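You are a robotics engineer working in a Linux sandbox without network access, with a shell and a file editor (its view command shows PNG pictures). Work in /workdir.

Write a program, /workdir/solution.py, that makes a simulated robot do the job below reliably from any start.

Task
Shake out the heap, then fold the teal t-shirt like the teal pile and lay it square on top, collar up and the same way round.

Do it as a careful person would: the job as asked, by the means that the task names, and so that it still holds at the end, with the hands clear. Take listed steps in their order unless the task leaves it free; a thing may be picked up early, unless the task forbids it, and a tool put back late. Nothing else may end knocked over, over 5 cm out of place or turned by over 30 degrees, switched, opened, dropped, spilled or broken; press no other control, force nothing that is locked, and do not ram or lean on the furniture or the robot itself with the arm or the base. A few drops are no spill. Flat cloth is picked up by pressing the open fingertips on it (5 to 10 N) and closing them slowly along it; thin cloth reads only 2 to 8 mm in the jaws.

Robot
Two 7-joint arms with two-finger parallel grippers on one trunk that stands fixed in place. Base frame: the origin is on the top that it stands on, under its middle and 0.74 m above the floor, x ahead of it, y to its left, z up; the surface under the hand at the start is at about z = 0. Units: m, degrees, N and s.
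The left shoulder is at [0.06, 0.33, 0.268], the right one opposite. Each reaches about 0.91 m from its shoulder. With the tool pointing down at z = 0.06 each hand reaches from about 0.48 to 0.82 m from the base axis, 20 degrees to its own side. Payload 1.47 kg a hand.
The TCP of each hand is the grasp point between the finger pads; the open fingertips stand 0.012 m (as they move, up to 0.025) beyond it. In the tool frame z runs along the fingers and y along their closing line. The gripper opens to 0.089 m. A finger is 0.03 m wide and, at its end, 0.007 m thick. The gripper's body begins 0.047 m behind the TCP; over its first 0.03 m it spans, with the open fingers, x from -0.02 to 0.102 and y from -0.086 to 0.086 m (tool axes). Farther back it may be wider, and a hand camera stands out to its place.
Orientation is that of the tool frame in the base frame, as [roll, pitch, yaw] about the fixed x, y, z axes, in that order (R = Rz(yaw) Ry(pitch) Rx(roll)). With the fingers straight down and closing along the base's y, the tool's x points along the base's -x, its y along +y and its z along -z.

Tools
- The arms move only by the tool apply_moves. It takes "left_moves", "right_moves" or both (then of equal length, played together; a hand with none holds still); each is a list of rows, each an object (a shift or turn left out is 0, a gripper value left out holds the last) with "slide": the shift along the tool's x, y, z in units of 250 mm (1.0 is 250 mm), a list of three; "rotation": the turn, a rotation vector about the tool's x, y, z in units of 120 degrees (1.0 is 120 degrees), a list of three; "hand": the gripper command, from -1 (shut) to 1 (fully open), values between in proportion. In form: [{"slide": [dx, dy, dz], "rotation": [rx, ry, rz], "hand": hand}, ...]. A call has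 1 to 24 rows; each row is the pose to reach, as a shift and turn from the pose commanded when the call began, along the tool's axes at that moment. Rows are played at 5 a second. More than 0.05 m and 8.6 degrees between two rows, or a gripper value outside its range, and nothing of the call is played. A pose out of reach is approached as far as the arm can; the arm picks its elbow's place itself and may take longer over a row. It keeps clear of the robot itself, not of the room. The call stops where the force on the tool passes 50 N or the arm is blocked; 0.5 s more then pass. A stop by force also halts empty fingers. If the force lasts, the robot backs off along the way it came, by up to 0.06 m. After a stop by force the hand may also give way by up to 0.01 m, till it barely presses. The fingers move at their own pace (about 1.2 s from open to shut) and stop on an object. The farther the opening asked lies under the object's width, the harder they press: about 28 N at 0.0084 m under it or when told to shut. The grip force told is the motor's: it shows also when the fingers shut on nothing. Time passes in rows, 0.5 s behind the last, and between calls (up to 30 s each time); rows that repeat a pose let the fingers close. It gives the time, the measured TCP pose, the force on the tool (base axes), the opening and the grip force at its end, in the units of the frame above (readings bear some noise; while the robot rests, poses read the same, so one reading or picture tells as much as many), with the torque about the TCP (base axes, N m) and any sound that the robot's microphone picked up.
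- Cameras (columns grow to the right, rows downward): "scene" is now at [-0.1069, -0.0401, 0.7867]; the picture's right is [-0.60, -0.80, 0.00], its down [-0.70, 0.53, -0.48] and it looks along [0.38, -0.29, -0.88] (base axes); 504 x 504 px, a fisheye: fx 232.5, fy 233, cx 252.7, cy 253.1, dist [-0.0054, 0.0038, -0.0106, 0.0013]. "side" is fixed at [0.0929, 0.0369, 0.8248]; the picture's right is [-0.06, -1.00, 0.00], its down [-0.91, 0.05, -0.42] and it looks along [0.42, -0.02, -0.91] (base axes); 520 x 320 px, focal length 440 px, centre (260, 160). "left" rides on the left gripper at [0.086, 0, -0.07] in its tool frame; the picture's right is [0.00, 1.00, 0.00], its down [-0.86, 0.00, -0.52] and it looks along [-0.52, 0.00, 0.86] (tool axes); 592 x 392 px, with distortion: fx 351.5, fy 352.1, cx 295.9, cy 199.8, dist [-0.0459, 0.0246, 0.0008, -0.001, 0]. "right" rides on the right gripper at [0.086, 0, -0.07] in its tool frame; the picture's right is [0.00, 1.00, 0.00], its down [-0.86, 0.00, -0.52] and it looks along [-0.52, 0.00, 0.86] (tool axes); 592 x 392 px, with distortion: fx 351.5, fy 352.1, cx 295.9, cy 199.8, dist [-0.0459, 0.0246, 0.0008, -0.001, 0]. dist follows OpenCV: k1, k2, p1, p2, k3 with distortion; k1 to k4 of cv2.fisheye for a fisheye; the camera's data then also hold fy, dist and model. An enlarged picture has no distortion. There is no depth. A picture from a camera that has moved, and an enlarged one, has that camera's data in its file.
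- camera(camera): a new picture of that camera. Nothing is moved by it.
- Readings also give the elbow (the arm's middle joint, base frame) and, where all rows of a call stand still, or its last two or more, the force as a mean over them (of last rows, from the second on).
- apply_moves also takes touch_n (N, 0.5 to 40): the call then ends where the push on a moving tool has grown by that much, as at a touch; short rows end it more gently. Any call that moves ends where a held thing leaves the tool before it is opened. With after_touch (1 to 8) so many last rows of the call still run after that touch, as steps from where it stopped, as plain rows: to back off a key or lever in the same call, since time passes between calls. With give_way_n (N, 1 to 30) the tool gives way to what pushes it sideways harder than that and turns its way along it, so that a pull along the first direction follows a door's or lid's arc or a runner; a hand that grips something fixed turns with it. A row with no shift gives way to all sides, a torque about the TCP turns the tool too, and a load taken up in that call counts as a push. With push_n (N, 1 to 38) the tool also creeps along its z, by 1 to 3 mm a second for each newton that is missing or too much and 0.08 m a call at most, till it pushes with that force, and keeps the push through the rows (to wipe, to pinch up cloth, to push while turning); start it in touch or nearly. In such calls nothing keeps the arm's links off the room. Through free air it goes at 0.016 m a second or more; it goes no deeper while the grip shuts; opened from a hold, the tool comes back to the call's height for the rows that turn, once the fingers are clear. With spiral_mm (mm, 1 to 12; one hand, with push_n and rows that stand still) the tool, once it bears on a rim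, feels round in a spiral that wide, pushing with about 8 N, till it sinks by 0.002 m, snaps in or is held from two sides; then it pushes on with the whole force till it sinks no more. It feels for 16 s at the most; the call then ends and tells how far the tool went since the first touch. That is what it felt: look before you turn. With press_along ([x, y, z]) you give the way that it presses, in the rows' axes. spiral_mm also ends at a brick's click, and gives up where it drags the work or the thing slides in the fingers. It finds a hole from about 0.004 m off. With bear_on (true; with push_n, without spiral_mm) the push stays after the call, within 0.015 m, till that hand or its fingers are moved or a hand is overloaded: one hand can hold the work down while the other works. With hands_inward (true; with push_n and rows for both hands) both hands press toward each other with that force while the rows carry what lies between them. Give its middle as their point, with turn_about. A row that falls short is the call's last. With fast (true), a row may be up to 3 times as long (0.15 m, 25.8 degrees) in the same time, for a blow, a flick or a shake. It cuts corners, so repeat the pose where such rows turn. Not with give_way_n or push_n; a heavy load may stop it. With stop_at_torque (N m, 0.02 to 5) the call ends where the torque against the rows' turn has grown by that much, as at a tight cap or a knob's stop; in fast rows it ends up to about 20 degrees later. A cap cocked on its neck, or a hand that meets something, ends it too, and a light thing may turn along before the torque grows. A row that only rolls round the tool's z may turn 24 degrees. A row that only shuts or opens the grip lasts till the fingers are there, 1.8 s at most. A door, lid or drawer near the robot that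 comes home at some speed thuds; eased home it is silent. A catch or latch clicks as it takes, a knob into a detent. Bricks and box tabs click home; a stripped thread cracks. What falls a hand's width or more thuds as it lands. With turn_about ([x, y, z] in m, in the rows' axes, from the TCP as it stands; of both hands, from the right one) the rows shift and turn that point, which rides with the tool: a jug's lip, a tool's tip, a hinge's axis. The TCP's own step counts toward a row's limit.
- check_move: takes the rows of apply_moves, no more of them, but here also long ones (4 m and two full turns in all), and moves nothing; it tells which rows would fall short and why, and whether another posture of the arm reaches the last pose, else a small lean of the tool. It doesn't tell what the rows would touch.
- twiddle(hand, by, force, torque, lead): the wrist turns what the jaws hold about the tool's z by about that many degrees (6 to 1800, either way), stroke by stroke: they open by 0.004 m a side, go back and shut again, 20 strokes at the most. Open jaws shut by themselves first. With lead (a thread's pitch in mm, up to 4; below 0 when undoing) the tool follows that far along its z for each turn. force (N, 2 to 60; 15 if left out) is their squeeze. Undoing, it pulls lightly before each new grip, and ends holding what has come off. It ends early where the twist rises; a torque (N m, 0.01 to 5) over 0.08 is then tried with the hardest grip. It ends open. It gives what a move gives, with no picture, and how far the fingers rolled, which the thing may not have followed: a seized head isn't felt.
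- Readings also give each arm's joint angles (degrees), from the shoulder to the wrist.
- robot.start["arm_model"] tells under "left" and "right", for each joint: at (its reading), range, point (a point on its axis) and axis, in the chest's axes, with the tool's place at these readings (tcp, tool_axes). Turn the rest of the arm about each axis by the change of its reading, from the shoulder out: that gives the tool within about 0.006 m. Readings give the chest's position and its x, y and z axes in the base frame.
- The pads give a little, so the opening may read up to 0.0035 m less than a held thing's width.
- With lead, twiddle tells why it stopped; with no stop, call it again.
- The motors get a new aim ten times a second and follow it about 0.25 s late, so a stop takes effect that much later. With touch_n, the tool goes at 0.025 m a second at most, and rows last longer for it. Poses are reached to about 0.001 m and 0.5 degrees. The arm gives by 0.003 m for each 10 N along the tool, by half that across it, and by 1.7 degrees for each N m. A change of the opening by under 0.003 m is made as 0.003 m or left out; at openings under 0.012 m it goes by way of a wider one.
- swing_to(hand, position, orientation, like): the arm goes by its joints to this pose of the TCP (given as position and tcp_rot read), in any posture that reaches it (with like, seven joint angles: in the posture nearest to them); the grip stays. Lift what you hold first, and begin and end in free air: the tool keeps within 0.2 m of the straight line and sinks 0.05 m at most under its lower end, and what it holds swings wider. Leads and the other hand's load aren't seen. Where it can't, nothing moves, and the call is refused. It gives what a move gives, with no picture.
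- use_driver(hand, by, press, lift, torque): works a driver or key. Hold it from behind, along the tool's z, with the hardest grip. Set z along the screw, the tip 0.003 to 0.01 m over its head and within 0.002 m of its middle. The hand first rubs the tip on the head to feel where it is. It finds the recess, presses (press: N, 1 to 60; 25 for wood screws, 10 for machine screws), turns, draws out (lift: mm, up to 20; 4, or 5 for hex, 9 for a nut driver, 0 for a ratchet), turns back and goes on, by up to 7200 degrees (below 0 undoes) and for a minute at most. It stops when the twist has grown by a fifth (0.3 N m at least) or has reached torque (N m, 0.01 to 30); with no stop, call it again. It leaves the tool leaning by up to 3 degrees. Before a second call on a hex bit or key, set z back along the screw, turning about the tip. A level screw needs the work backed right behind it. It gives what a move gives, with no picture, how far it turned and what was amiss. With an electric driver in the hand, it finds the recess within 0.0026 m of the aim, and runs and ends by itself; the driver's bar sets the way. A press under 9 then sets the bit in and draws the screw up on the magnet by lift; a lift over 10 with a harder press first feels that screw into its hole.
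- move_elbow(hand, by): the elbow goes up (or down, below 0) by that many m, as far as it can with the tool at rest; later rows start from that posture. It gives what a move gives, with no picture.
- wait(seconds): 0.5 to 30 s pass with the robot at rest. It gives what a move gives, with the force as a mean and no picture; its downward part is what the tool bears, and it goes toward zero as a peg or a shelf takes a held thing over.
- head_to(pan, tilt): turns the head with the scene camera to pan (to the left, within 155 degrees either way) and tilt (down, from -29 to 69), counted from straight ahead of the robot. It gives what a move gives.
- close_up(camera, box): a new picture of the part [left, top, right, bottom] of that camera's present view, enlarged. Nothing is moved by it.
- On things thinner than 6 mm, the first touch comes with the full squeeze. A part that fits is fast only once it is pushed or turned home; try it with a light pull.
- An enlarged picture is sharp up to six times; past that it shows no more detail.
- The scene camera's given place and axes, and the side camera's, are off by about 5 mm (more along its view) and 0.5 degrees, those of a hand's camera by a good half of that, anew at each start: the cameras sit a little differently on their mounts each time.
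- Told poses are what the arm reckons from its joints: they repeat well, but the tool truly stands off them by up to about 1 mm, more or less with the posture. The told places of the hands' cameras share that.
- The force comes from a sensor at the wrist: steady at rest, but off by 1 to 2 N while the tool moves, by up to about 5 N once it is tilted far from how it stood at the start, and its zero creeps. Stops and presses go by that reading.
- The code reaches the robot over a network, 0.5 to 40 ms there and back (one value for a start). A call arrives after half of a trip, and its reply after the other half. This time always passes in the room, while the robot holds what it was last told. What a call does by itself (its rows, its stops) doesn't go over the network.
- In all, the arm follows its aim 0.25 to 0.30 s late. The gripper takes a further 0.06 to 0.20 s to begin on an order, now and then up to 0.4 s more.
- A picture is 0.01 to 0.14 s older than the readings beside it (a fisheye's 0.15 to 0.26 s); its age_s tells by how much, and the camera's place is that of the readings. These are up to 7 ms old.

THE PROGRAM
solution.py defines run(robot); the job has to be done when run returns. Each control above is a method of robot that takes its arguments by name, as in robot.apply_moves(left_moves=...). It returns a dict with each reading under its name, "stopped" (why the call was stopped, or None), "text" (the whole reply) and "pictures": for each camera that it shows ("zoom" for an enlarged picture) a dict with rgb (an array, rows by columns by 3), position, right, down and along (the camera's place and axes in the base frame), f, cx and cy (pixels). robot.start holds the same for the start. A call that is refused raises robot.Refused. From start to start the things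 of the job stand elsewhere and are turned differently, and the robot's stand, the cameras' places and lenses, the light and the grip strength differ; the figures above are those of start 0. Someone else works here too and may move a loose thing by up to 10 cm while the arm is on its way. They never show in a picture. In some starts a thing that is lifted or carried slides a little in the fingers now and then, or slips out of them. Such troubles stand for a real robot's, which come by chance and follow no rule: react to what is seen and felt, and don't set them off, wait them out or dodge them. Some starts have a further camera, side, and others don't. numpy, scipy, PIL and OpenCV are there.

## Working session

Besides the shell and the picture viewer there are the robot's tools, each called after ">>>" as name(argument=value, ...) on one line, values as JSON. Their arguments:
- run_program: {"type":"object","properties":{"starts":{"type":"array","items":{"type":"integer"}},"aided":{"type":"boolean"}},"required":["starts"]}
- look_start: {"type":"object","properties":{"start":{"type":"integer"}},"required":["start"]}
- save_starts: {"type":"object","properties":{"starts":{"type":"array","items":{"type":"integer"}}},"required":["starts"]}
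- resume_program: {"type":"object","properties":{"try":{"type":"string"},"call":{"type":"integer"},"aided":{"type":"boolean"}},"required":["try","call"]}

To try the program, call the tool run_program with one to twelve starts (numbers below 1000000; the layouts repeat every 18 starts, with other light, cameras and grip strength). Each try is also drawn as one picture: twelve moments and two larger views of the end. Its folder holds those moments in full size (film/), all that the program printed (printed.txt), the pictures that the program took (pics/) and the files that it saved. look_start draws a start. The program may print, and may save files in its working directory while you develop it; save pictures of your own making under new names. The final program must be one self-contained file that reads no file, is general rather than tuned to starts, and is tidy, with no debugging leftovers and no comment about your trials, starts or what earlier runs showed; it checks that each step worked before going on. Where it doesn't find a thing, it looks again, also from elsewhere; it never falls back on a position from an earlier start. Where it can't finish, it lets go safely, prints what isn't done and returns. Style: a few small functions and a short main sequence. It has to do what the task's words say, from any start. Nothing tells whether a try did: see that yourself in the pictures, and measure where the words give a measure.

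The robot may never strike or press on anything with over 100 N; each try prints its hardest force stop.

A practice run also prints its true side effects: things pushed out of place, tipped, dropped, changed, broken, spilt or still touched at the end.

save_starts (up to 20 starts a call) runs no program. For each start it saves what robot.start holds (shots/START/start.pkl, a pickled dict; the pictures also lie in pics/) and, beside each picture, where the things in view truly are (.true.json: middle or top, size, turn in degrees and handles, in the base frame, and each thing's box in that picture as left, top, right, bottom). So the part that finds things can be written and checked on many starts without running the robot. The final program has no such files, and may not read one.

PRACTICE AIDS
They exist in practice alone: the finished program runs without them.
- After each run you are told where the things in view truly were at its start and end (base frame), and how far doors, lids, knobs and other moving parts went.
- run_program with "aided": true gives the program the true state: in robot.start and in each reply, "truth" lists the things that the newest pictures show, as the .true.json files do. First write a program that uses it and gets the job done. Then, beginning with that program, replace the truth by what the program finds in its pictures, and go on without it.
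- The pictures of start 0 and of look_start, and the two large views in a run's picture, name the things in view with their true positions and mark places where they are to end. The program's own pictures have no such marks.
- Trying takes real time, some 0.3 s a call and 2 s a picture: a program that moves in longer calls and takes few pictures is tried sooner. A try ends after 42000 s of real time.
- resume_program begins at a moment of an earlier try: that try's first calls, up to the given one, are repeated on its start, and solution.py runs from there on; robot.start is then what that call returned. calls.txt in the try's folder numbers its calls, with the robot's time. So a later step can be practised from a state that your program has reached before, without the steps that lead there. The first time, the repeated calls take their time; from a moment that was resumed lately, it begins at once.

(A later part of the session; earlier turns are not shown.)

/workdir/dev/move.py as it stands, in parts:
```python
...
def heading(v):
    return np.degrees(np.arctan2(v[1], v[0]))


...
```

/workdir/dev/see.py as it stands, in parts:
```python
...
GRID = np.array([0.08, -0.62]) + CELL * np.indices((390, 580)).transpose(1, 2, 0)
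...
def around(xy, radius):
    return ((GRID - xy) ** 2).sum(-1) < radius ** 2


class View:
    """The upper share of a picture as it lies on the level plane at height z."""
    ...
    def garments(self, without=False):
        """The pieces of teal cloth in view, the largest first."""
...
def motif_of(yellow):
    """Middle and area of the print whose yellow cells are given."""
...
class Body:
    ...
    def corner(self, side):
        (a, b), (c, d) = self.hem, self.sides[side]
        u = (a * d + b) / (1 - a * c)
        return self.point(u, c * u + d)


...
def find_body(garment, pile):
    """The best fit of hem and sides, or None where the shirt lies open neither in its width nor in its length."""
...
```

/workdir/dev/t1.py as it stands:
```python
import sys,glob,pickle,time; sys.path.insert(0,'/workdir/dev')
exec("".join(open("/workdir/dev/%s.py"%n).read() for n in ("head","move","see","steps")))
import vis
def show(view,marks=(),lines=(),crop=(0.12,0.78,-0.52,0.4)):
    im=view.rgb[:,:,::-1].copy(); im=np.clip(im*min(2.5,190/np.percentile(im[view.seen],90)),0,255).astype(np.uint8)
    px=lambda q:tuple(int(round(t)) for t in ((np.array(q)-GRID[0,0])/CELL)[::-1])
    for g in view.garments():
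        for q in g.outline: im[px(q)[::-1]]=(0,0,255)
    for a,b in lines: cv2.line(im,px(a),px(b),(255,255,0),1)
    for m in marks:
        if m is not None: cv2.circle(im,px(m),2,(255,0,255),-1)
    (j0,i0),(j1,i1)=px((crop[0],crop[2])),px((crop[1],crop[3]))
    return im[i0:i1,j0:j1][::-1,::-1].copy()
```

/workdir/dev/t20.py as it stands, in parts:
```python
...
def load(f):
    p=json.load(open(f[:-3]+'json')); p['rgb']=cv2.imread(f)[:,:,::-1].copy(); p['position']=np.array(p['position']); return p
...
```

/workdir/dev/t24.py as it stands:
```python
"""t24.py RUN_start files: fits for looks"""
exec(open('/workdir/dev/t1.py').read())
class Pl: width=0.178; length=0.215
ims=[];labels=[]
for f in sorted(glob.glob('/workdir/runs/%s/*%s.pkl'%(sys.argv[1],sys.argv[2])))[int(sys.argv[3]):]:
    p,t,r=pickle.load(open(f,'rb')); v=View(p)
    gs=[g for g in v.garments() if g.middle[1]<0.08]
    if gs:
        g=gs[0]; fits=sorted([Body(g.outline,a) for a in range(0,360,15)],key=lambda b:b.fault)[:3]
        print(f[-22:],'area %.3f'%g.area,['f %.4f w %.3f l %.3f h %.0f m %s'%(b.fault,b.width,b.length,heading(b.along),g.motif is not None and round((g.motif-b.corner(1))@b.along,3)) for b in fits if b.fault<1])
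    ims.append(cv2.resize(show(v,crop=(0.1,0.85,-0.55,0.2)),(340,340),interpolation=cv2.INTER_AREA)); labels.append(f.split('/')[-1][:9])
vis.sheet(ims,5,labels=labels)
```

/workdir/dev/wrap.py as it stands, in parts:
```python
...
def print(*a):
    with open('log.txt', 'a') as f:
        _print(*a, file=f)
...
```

View /workdir/tmp/v.png

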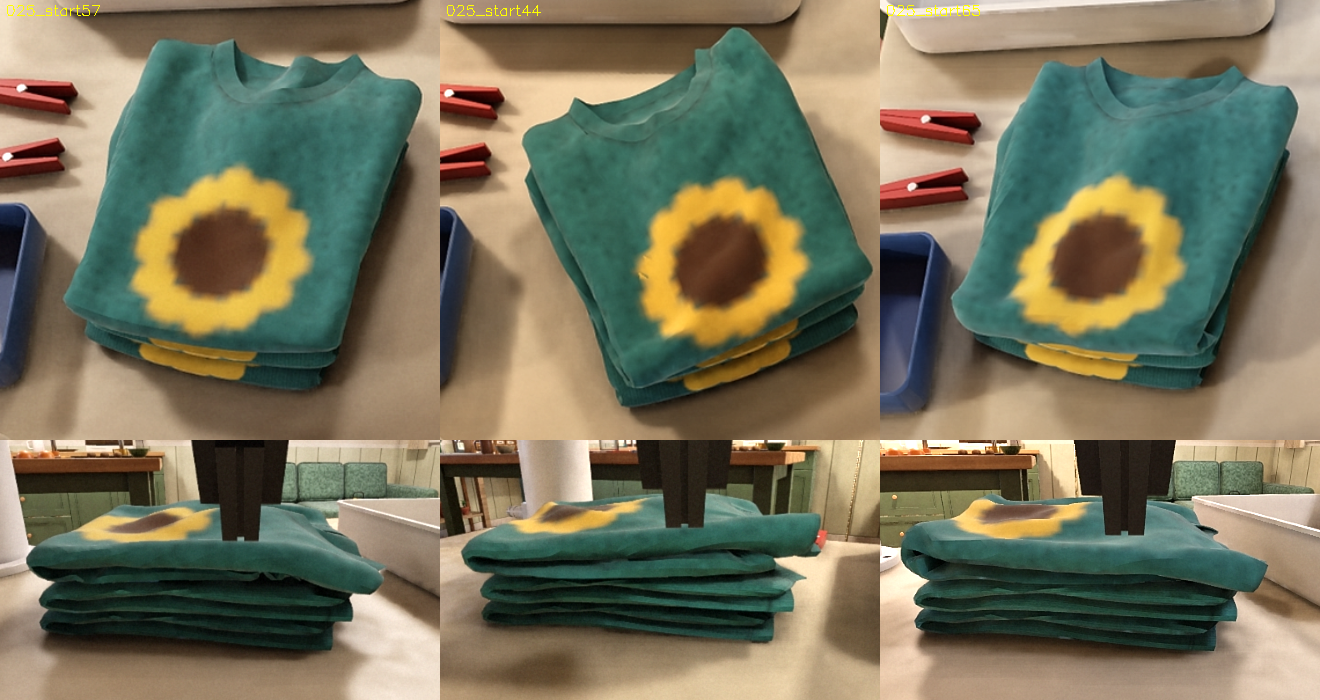

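```bash
cd /workdir; sed -i "s/p,t,r=pickle.load(open(f,'rb')); v=View(p)/p,t,r=pickle.load(open(f,'rb'))\n    if 'end_' in f: continue\n    v=View(p)/" dev/t24.py; python dev/t24.py 025_start54 _scene 5 >/dev/null; grep -A1 "^LOOK" runs/025_start54/log.txt | grep truth | tail -7; grep -n "offset\|stopped in" runs/025_start54/log.txt | cut -c1-150 | tail -24
```

```text
    truth {'own_corners': [[0.231, -0.285, 0.002], [0.326, -0.428, 0.002], [0.608, -0.237, 0.019], [0.503, -0.102, 0.002]], 'neck': [0.625, -0.136, 0.006], 'top_z': 0.05, 'lies_open': 0.48}
    truth {'own_corners': [[0.429, -0.036, 0.002], [0.433, -0.355, 0.001], [0.602, -0.341, 0.022], [0.598, 0.02, 0.001]], 'neck': [0.577, -0.211, 0.002], 'top_z': 0.034, 'lies_open': 0.65}
    truth {'own_corners': [[0.238, -0.119, 0.003], [0.402, -0.397, 0.003], [0.553, -0.3, 0.015], [0.383, -0.03, 0.001]], 'neck': [0.549, -0.136, 0.002], 'top_z': 0.039, 'lies_open': 0.75}
    truth {'own_corners': [[0.446, -0.403, 0.009], [0.565, -0.132, 0.002], [0.371, -0.017, 0.009], [0.51, -0.383, 0.02]], 'neck': [0.512, -0.181, 0.006], 'top_z': 0.055, 'lies_open': 0.4}
    truth {'own_corners': [[0.618, -0.222, 0.002], [0.44, -0.006, 0.007], [0.188, -0.214, 0.006], [0.6, -0.278, 0.027]], 'neck': [0.399, -0.155, 0.008], 'top_z': 0.055, 'lies_open': 0.52}
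    truth {'own_corners': [[0.261, -0.126, 0.01], [0.443, -0.307, 0.007], [0.597, -0.276, 0.015], [0.436, 0.016, 0.002]], 'neck': [0.627, -0.078, 0.002], 'top_z': 0.036, 'lies_open': 0.69}
    truth {'own_corners': [[0.466, -0.241, 0.025], [0.592, -0.12, 0.002], [0.322, -0.022, 0.007], [0.204, -0.222, 0.001]], 'neck': [0.227, -0.139, 0.02], 'top_z': 0.057, 'lies_open': 0.61}
20:   offset [-0.006, -0.004] agreement 0.95 spot [0.539, -0.014]
21:   offset [-0.006, -0.002] agreement 0.78 spot [0.368, -0.122]
39:   offset [-0.008, 0.001] agreement 0.99 spot [0.596, -0.048]
40:   offset [-0.011, 0.0] agreement 0.98 spot [0.314, -0.074]
56:   offset [0.0, -0.004] agreement 0.95 spot [0.547, -0.028]
57:   offset [-0.012, 0.0] agreement 0.98 spot [0.238, -0.219]
79:   offset [-0.008, 0.002] agreement 0.97 spot [0.508, -0.126]
80:   offset [-0.01, -0.002] agreement 0.97 spot [0.63, -0.258]
97:   offset [-0.01, 0.002] agreement 0.99 spot [0.376, -0.05]
98:   offset [-0.014, -0.004] agreement 0.99 spot [0.375, -0.339]
114:   offset [-0.017, 0.004] agreement 0.93 spot [0.427, -0.03]
115:   offset [-0.014, 0.0] agreement 0.98 spot [0.212, -0.165]
121: #110 apply t=198.9 real=3764 | [0.455, -0.057, 0.404] w=0.0031 F=[2, -14, -1] [34, 18, 14, 65, -3, 96, 70] | [0.459, -0.319, 0.402] w=0.0039 F=[-
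133:   offset [-0.019, 0.009] agreement 0.86 spot [0.388, -0.027]
134:   offset [-0.015, -0.007] agreement 0.94 spot [0.537, -0.369]
152:   offset [-0.008, 0.003] agreement 0.97 spot [0.452, -0.033]
153:   offset [-0.014, 0.0] agreement 0.96 spot [0.211, -0.218]
171:   offset [-0.006, 0.003] agreement 0.93 spot [0.518, 0.031]
172:   offset [-0.014, 0.0] agreement 0.99 spot [0.269, -0.119]
178: #164 apply t=298.4 real=5912 | [0.459, -0.019, 0.401] w=0.0039 F=[1, -4, -1] [33, 13, 10, 72, -2, 94, 68] | [0.461, -0.356, 0.4] w=0.0023 F=[0, 5
190:   offset [-0.024, 0.002] agreement 0.90 spot [0.288, -0.03]
191:   offset [-0.014, 0.0] agreement 0.97 spot [0.209, -0.245]
197: #182 apply t=331.0 real=6727 | [0.459, -0.049, 0.401] w=0.0047 F=[0, -6, 0] [31, 19, 18, 65, -6, 97, 69] | [0.462, -0.328, 0.4] w=0.0051 F=[0, 6,
```

View /workdir/tmp/v.png

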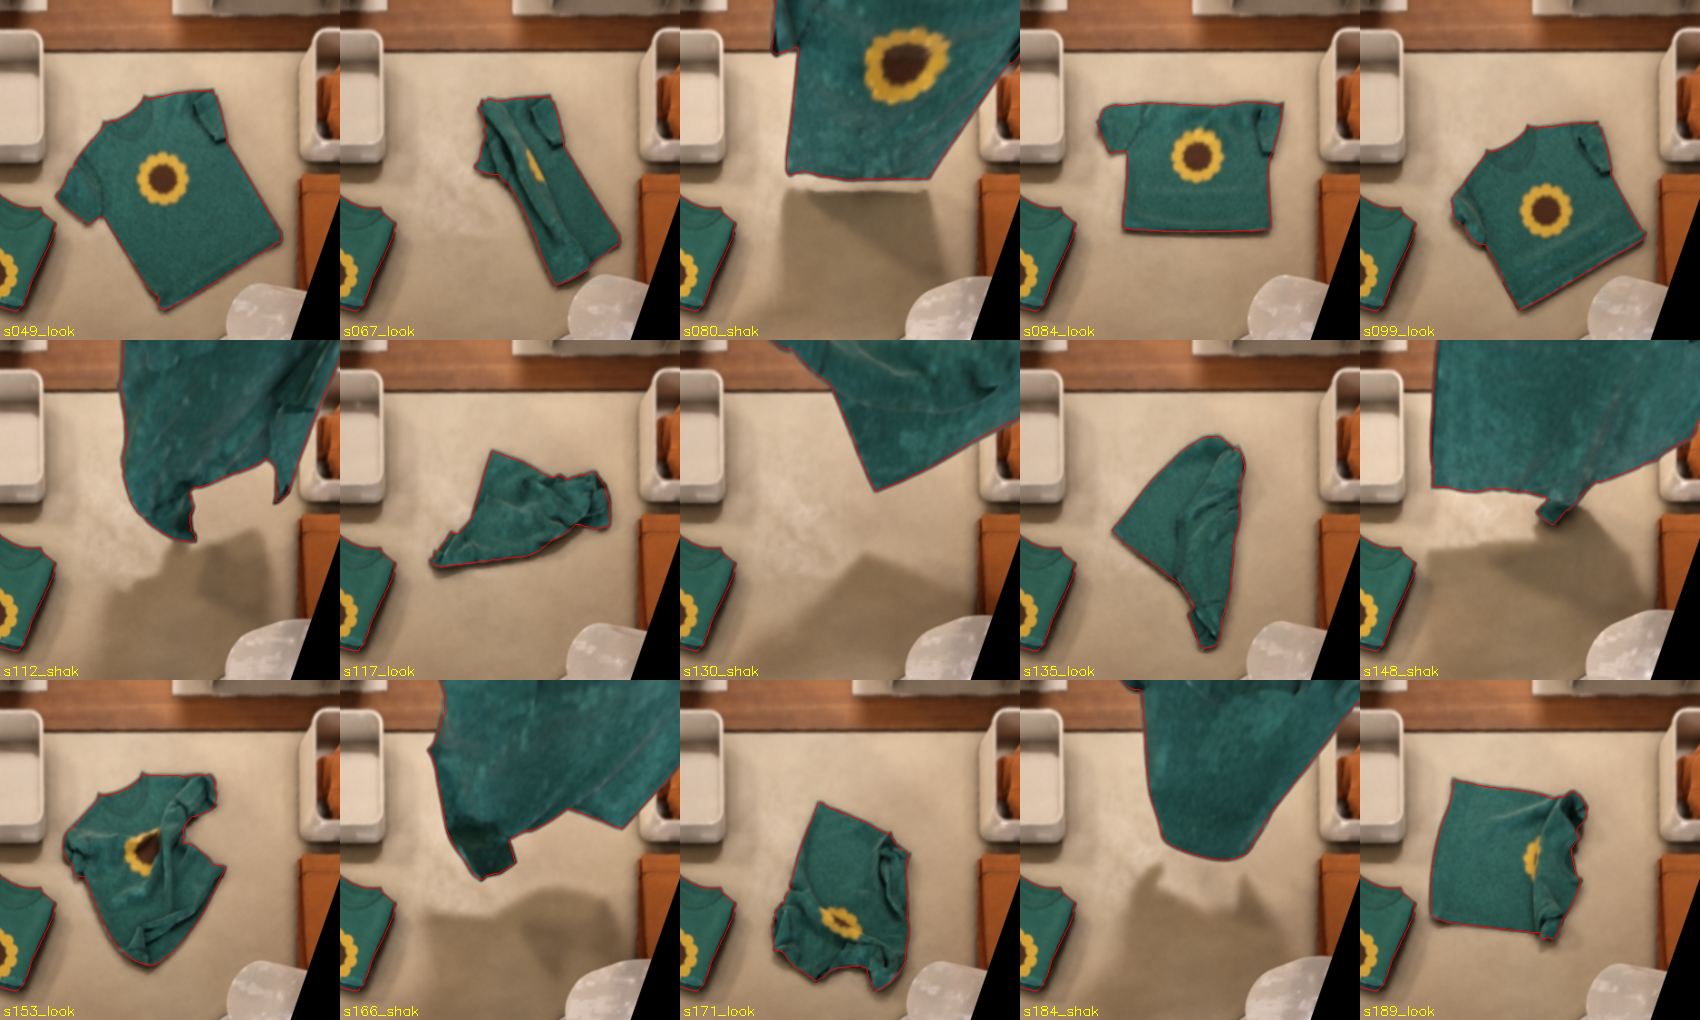

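```bash
cd /workdir; cat > dev/t25.py <<'E'
exec(open('/workdir/dev/t1.py').read())
import re
for f in sorted(glob.glob('/workdir/runs/0[12]*/*shake_out_scene.pkl')):
    if int(f.split('/')[3][:3])<17: continue
    p,t,r=pickle.load(open(f,'rb'))
    L,R=np.array(r['left_position']),np.array(r['right_position']); y=(L[1]+R[1])/2
    v=View(p); c=p['position']
    teal=v.teal&(abs(GRID[...,1]-y)<0.2)&(GRID[...,0]>0.3)
    x=np.sort(GRID[teal][:,0])[30]
    zb=c[2]*(1-(0.46-c[0])/(x-c[0]))
    shown=motif_of(View(p,0.31).yellow&around((0.5,y),0.15))[1]
    nxt=sorted(g for g in glob.glob(f.rsplit('/',1)[0]+'/*look_scene.pkl') if g>f)
    m=''
    if nxt:
        g=[g for g in View(pickle.load(open(nxt[0],'rb'))[0]).garments() if g.middle[1]<0.08][0]
        class Pl: width=0.178; length=0.215
        b=find_body(g,Pl)
        if b is not None: m='f %.4f w %.3f l %.3f h %.0f m %s'%(b.fault,b.width,b.length,heading(b.along),g.motif is not None and round((g.motif-b.corner(1))@b.along,3))
    print(f[14:31],'half %.3f x %.3f hang %.3f shown %.4f'%(np.linalg.norm(L-R)/2,x,0.40-zb,shown),m)
E
python dev/t25.py
```

```text
017_start18/s028_ half 0.180 x 0.596 hang 0.243 shown 0.0060 f 0.0062 w 0.328 l 0.279 h -126 m 0.246
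017_start18/s045_ half 0.180 x 0.486 hang 0.364 shown 0.0000 f 0.0033 w 0.334 l 0.331 h -89 m 0.232
017_start19/s028_ half 0.180 x 0.530 hang 0.311 shown 0.0059 f 0.0018 w 0.331 l 0.315 h -89 m 0.223
017_start24/s028_ half 0.182 x 0.526 hang 0.315 shown 0.0062 f 0.0042 w 0.329 l 0.296 h -86 m 0.208
017_start27/s028_ half 0.180 x 0.560 hang 0.278 shown 0.0049 f 0.0019 w 0.330 l 0.304 h -92 m 0.237
017_start30/s028_ half 0.179 x 0.518 hang 0.324 shown 0.0109 f 0.0011 w 0.317 l 0.330 h 6 m 0.266
017_start31/s028_ half 0.179 x 0.508 hang 0.336 shown 0.0105 f 0.0016 w 0.323 l 0.314 h 5 m 0.264
018_start20/s029_ half 0.179 x 0.560 hang 0.278 shown 0.0060 f 0.0015 w 0.316 l 0.297 h -88 m 0.233
018_start21/s029_ half 0.179 x 0.502 hang 0.344 shown 0.0092 f 0.0011 w 0.320 l 0.319 h 10 m 0.259
018_start22/s029_ half 0.180 x 0.528 hang 0.313 shown 0.0065 f 0.0019 w 0.317 l 0.299 h -85 m 0.225
018_start23/s029_ half 0.179 x 0.530 hang 0.311 shown 0.0055 f 0.0018 w 0.327 l 0.297 h -86 m 0.233
018_start32/s029_ half 0.181 x 0.570 hang 0.268 shown 0.0057 f 0.0017 w 0.321 l 0.289 h -95 m 0.244
018_start35/s029_ half 0.180 x 0.500 hang 0.346 shown 0.0103 f 0.0011 w 0.318 l 0.328 h 5 m 0.262
019_start26/s029_ half 0.180 x 0.560 hang 0.278 shown 0.0067 f 0.0019 w 0.320 l 0.293 h -85 m 0.23
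019_start29/s029_ half 0.181 x 0.480 hang 0.372 shown 0.0096 f 0.0011 w 0.315 l 0.319 h 5 m 0.265
019_start39/s029_ half 0.180 x 0.514 hang 0.329 shown 0.0109 f 0.0012 w 0.320 l 0.320 h 6 m 0.257
019_start40/s029_ half 0.181 x 0.554 hang 0.284 shown 0.0060 f 0.0019 w 0.322 l 0.284 h -92 m 0.239
019_start50/s029_ half 0.180 x 0.524 hang 0.317 shown 0.0059 f 0.0017 w 0.315 l 0.308 h -84 m 0.231
019_start53/s029_ half 0.179 x 0.494 hang 0.354 shown 0.0102 f 0.0011 w 0.318 l 0.321 h 7 m 0.27
020_start33/s029_ half 0.181 x 0.560 hang 0.278 shown 0.0059 f 0.0017 w 0.323 l 0.294 h -84 m 0.215
020_start34/s029_ half 0.179 x 0.492 hang 0.356 shown 0.0097 f 0.0013 w 0.315 l 0.315 h 7 m 0.264
020_start36/s029_ half 0.180 x 0.554 hang 0.284 shown 0.0063 f 0.0027 w 0.322 l 0.273 h -98 m 0.236
020_start37/s029_ half 0.180 x 0.526 hang 0.315 shown 0.0057 f 0.0018 w 0.314 l 0.285 h -92 m 0.225
020_start38/s029_ half 0.178 x 0.532 hang 0.308 shown 0.0053 f 0.0018 w 0.324 l 0.309 h -81 m 0.22
020_start49/s029_ half 0.180 x 0.490 hang 0.359 shown 0.0099 f 0.0010 w 0.317 l 0.317 h 8 m 0.258
025_start44/s029_ half 0.181 x 0.578 hang 0.260 shown 0.0066 f 0.0011 w 0.315 l 0.288 h -94 m 0.236
025_start54/s029_ half 0.181 x 0.506 hang 0.339 shown 0.0058 f 0.0017 w 0.319 l 0.297 h -84 m 0.224
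025_start54/s080_ half 0.182 x 0.454 hang 0.409 shown 0.0076 f 0.0023 w 0.325 l 0.290 h -1 m 0.169
025_start54/s112_ half 0.130 x 0.408 hang 0.483 shown 0.0000 
025_start54/s130_ half 0.194 x 0.522 hang 0.320 shown 0.0000 
025_start54/s148_ half 0.181 x 0.450 hang 0.415 shown 0.0000 
025_start54/s166_ half 0.168 x 0.416 hang 0.469 shown 0.0000 
025_start54/s184_ half 0.139 x 0.454 hang 0.409 shown 0.0000 f 0.0029 w 0.311 l 0.330 h -98 m 0.198
025_start55/s029_ half 0.180 x 0.554 hang 0.284 shown 0.0066 f 0.0020 w 0.324 l 0.270 h -83 m 0.227
025_start56/s029_ half 0.182 x 0.522 hang 0.320 shown 0.0059 f 0.0016 w 0.315 l 0.281 h -98 m 0.245
025_start56/s094_ half 0.192 x 0.684 hang 0.171 shown 0.0000 
025_start57/s029_ half 0.180 x 0.496 hang 0.351 shown 0.0101 f 0.0013 w 0.324 l 0.322 h 7 m 0.268
025_start65/s029_ half 0.178 x 0.512 hang 0.332 shown 0.0097 f 0.0014 w 0.324 l 0.319 h 6 m 0.26
```

```bash
cd /workdir; grep -h "^LOOK" runs/019_*/log.txt runs/020_*/log.txt runs/025_start{57,44,65,55}/log.txt | grep fault | sed -E 's/LOOK area ([0-9.]+) motif \[.*\] ([0-9.]+) fault ([0-9.]+) w ([0-9.]+) head ([-0-9.]+) len ([0-9.]+) corners .* hem (.*) most (.*)/\4 \6 area \1 motif \2 fault \3 head \5 hem \7 most \8/' | sort | awk '$2>0.39'; grep -h "^PILE" runs/020_*/log.txt runs/025_*/log.txt | cut -c1-70
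```

```text
0.153 0.450 area 0.070 motif 0.0089 fault 0.0015 head 29.0 hem [0.097, -0.056] most [0.096, -0.086]
0.160 0.432 area 0.070 motif 0.0093 fault 0.0012 head 32.0 hem [0.094, -0.066] most [0.093, -0.095]
0.164 0.430 area 0.069 motif 0.0094 fault 0.0009 head 29.8 hem [0.099, -0.065] most [0.095, -0.092]
0.165 0.442 area 0.073 motif 0.0102 fault 0.0012 head 31.0 hem [0.095, -0.07] most [0.097, -0.09]
0.167 0.431 area 0.073 motif 0.0092 fault 0.0012 head 30.2 hem [0.088, -0.079] most [0.093, -0.089]
0.167 0.441 area 0.070 motif 0.0098 fault 0.0012 head 28.1 hem [0.105, -0.062] most [0.103, -0.086]
0.168 0.434 area 0.073 motif 0.0095 fault 0.0009 head 29.9 hem [0.088, -0.08] most [0.092, -0.088]
0.168 0.437 area 0.071 motif 0.0085 fault 0.0011 head 29.6 hem [0.098, -0.07] most [0.099, -0.093]
0.168 0.439 area 0.075 motif 0.0094 fault 0.0010 head 29.4 hem [0.097, -0.07] most [0.099, -0.099]
0.170 0.433 area 0.070 motif 0.0093 fault 0.0012 head 29.5 hem [0.098, -0.072] most [0.099, -0.089]
0.170 0.449 area 0.072 motif 0.0104 fault 0.0012 head 27.9 hem [0.078, -0.092] most [0.084, -0.095]
0.171 0.435 area 0.073 motif 0.0094 fault 0.0008 head 30.6 hem [0.096, -0.075] most [0.095, -0.095]
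0.172 0.432 area 0.070 motif 0.0101 fault 0.0013 head 26.8 hem [0.087, -0.085] most [0.086, -0.088]
0.172 0.437 area 0.072 motif 0.0087 fault 0.0010 head 30.1 hem [0.092, -0.08] most [0.092, -0.083]
0.176 0.434 area 0.075 motif 0.0090 fault 0.0010 head 28.6 hem [0.093, -0.083] most [0.094, -0.09]
0.178 0.435 area 0.074 motif 0.0097 fault 0.0014 head 29.8 hem [0.093, -0.085] most [0.093, -0.087]
0.227 0.433 area 0.102 motif 0.0090 fault 0.0018 head 29.6 hem [0.08, -0.146] most [0.08, -0.24]
0.227 0.438 area 0.108 motif 0.0085 fault 0.0014 head 29.4 hem [0.073, -0.154] most [0.082, -0.249]
0.230 0.434 area 0.101 motif 0.0084 fault 0.0013 head 29.8 hem [0.075, -0.154] most [0.079, -0.2]
0.230 0.441 area 0.108 motif 0.0087 fault 0.0012 head 30.6 hem [0.074, -0.156] most [0.082, -0.247]
0.231 0.437 area 0.107 motif 0.0089 fault 0.0008 head 30.7 hem [0.078, -0.153] most [0.085, -0.222]
0.231 0.450 area 0.103 motif 0.0091 fault 0.0008 head 30.6 hem [0.072, -0.159] most [0.074, -0.204]
0.232 0.434 area 0.106 motif 0.0092 fault 0.0009 head 31.9 hem [0.077, -0.154] most [0.084, -0.226]
0.233 0.444 area 0.108 motif 0.0090 fault 0.0011 head 30.2 hem [0.076, -0.157] most [0.084, -0.24]
0.235 0.435 area 0.106 motif 0.0094 fault 0.0007 head 29.9 hem [0.077, -0.157] most [0.083, -0.239]
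0.235 0.445 area 0.111 motif 0.0092 fault 0.0008 head 29.2 hem [0.077, -0.158] most [0.084, -0.248]
0.236 0.434 area 0.102 motif 0.0089 fault 0.0008 head 29.2 hem [0.079, -0.157] most [0.078, -0.217]
0.237 0.441 area 0.106 motif 0.0092 fault 0.0014 head 29.1 hem [0.079, -0.158] most [0.082, -0.244]
0.237 0.447 area 0.109 motif 0.0092 fault 0.0012 head 30.0 hem [0.075, -0.162] most [0.082, -0.245]
0.238 0.441 area 0.106 motif 0.0085 fault 0.0010 head 28.4 hem [0.075, -0.163] most [0.081, -0.211]
0.240 0.443 area 0.109 motif 0.0093 fault 0.0010 head 29.2 hem [0.087, -0.152] most [0.085, -0.25]
0.250 0.449 area 0.112 motif 0.0090 fault 0.0018 head 29.8 hem [0.087, -0.162] most [0.086, -0.251]
0.306 0.431 area 0.135 motif 0.0084 fault 0.0016 head 30.9 hem [0.148, -0.158] most [0.199, -0.204]
0.308 0.439 area 0.139 motif 0.0092 fault 0.0019 head 29.9 hem [0.147, -0.161] most [0.196, -0.211]
0.309 0.438 area 0.144 motif 0.0087 fault 0.0013 head 29.8 hem [0.148, -0.161] most [0.204, -0.253]
0.310 0.429 area 0.137 motif 0.0090 fault 0.0012 head 30.0 hem [0.153, -0.158] most [0.188, -0.24]
0.310 0.431 area 0.142 motif 0.0093 fault 0.0012 head 30.5 hem [0.152, -0.158] most [0.231, -0.202]
0.312 0.433 area 0.141 motif 0.0093 fault 0.0014 head 32.0 hem [0.154, -0.158] most [0.218, -0.211]
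0.312 0.440 area 0.139 motif 0.0090 fault 0.0012 head 29.7 hem [0.151, -0.161] most [0.19, -0.204]
0.313 0.441 area 0.144 motif 0.0092 fault 0.0013 head 29.3 hem [0.152, -0.162] most [0.234, -0.206]
0.314 0.434 area 0.138 motif 0.0090 fault 0.0009 head 30.2 hem [0.15, -0.164] most [0.2, -0.226]
0.315 0.437 area 0.139 motif 0.0087 fault 0.0010 head 31.1 hem [0.154, -0.16] most [0.18, -0.211]
0.315 0.438 area 0.144 motif 0.0088 fault 0.0014 head 30.6 hem [0.152, -0.163] most [0.236, -0.21]
0.317 0.445 area 0.145 motif 0.0090 fault 0.0013 head 30.1 hem [0.155, -0.162] most [0.199, -0.252]
0.318 0.443 area 0.142 motif 0.0091 fault 0.0012 head 30.4 hem [0.154, -0.163] most [0.19, -0.228]
0.322 0.438 area 0.149 motif 0.0093 fault 0.0008 head 29.6 hem [0.16, -0.163] most [0.24, -0.217]
0.324 0.433 area 0.138 motif 0.0084 fault 0.0015 head 29.5 hem [0.158, -0.166] most [0.176, -0.21]
0.324 0.445 area 0.142 motif 0.0091 fault 0.0011 head 31.0 hem [0.154, -0.169] most [0.191, -0.213]
PILE [0.347, 0.145] [4.635, 0.215, 0.176, 0.038, 0.909] head error [0.
PILE [0.296, 0.159] [1.219, 0.213, 0.176, 0.036, 0.911] head error [0.
PILE [0.307, 0.183] [-20.556, 0.215, 0.178, 0.037, 0.883] head error [
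PILE [0.325, 0.272] [-0.0, 0.214, 0.176, 0.037, 0.879] head error [0.0
PILE [0.33, 0.178] [6.34, 0.213, 0.176, 0.038, 0.89] head error [0.01,
PILE [0.304, 0.146] [-2.936, 0.214, 0.176, 0.038, 0.915] head error [0
PILE [0.306, 0.168] [22.249, 0.215, 0.179, 0.036, 0.904] head error [0
PILE [0.309, 0.187] [-19.573, 0.215, 0.179, 0.035, 0.906] head error [
PILE [0.322, 0.273] [0.807, 0.214, 0.176, 0.037, 0.897] head error [0.
PILE [0.329, 0.177] [5.711, 0.217, 0.178, 0.034, 0.923] head error [0.
PILE [0.309, 0.183] [-12.339, 0.215, 0.177, 0.037, 0.885] head error [
PILE [0.327, 0.196] [-12.724, 0.212, 0.176, 0.041, 0.869] head error [
```

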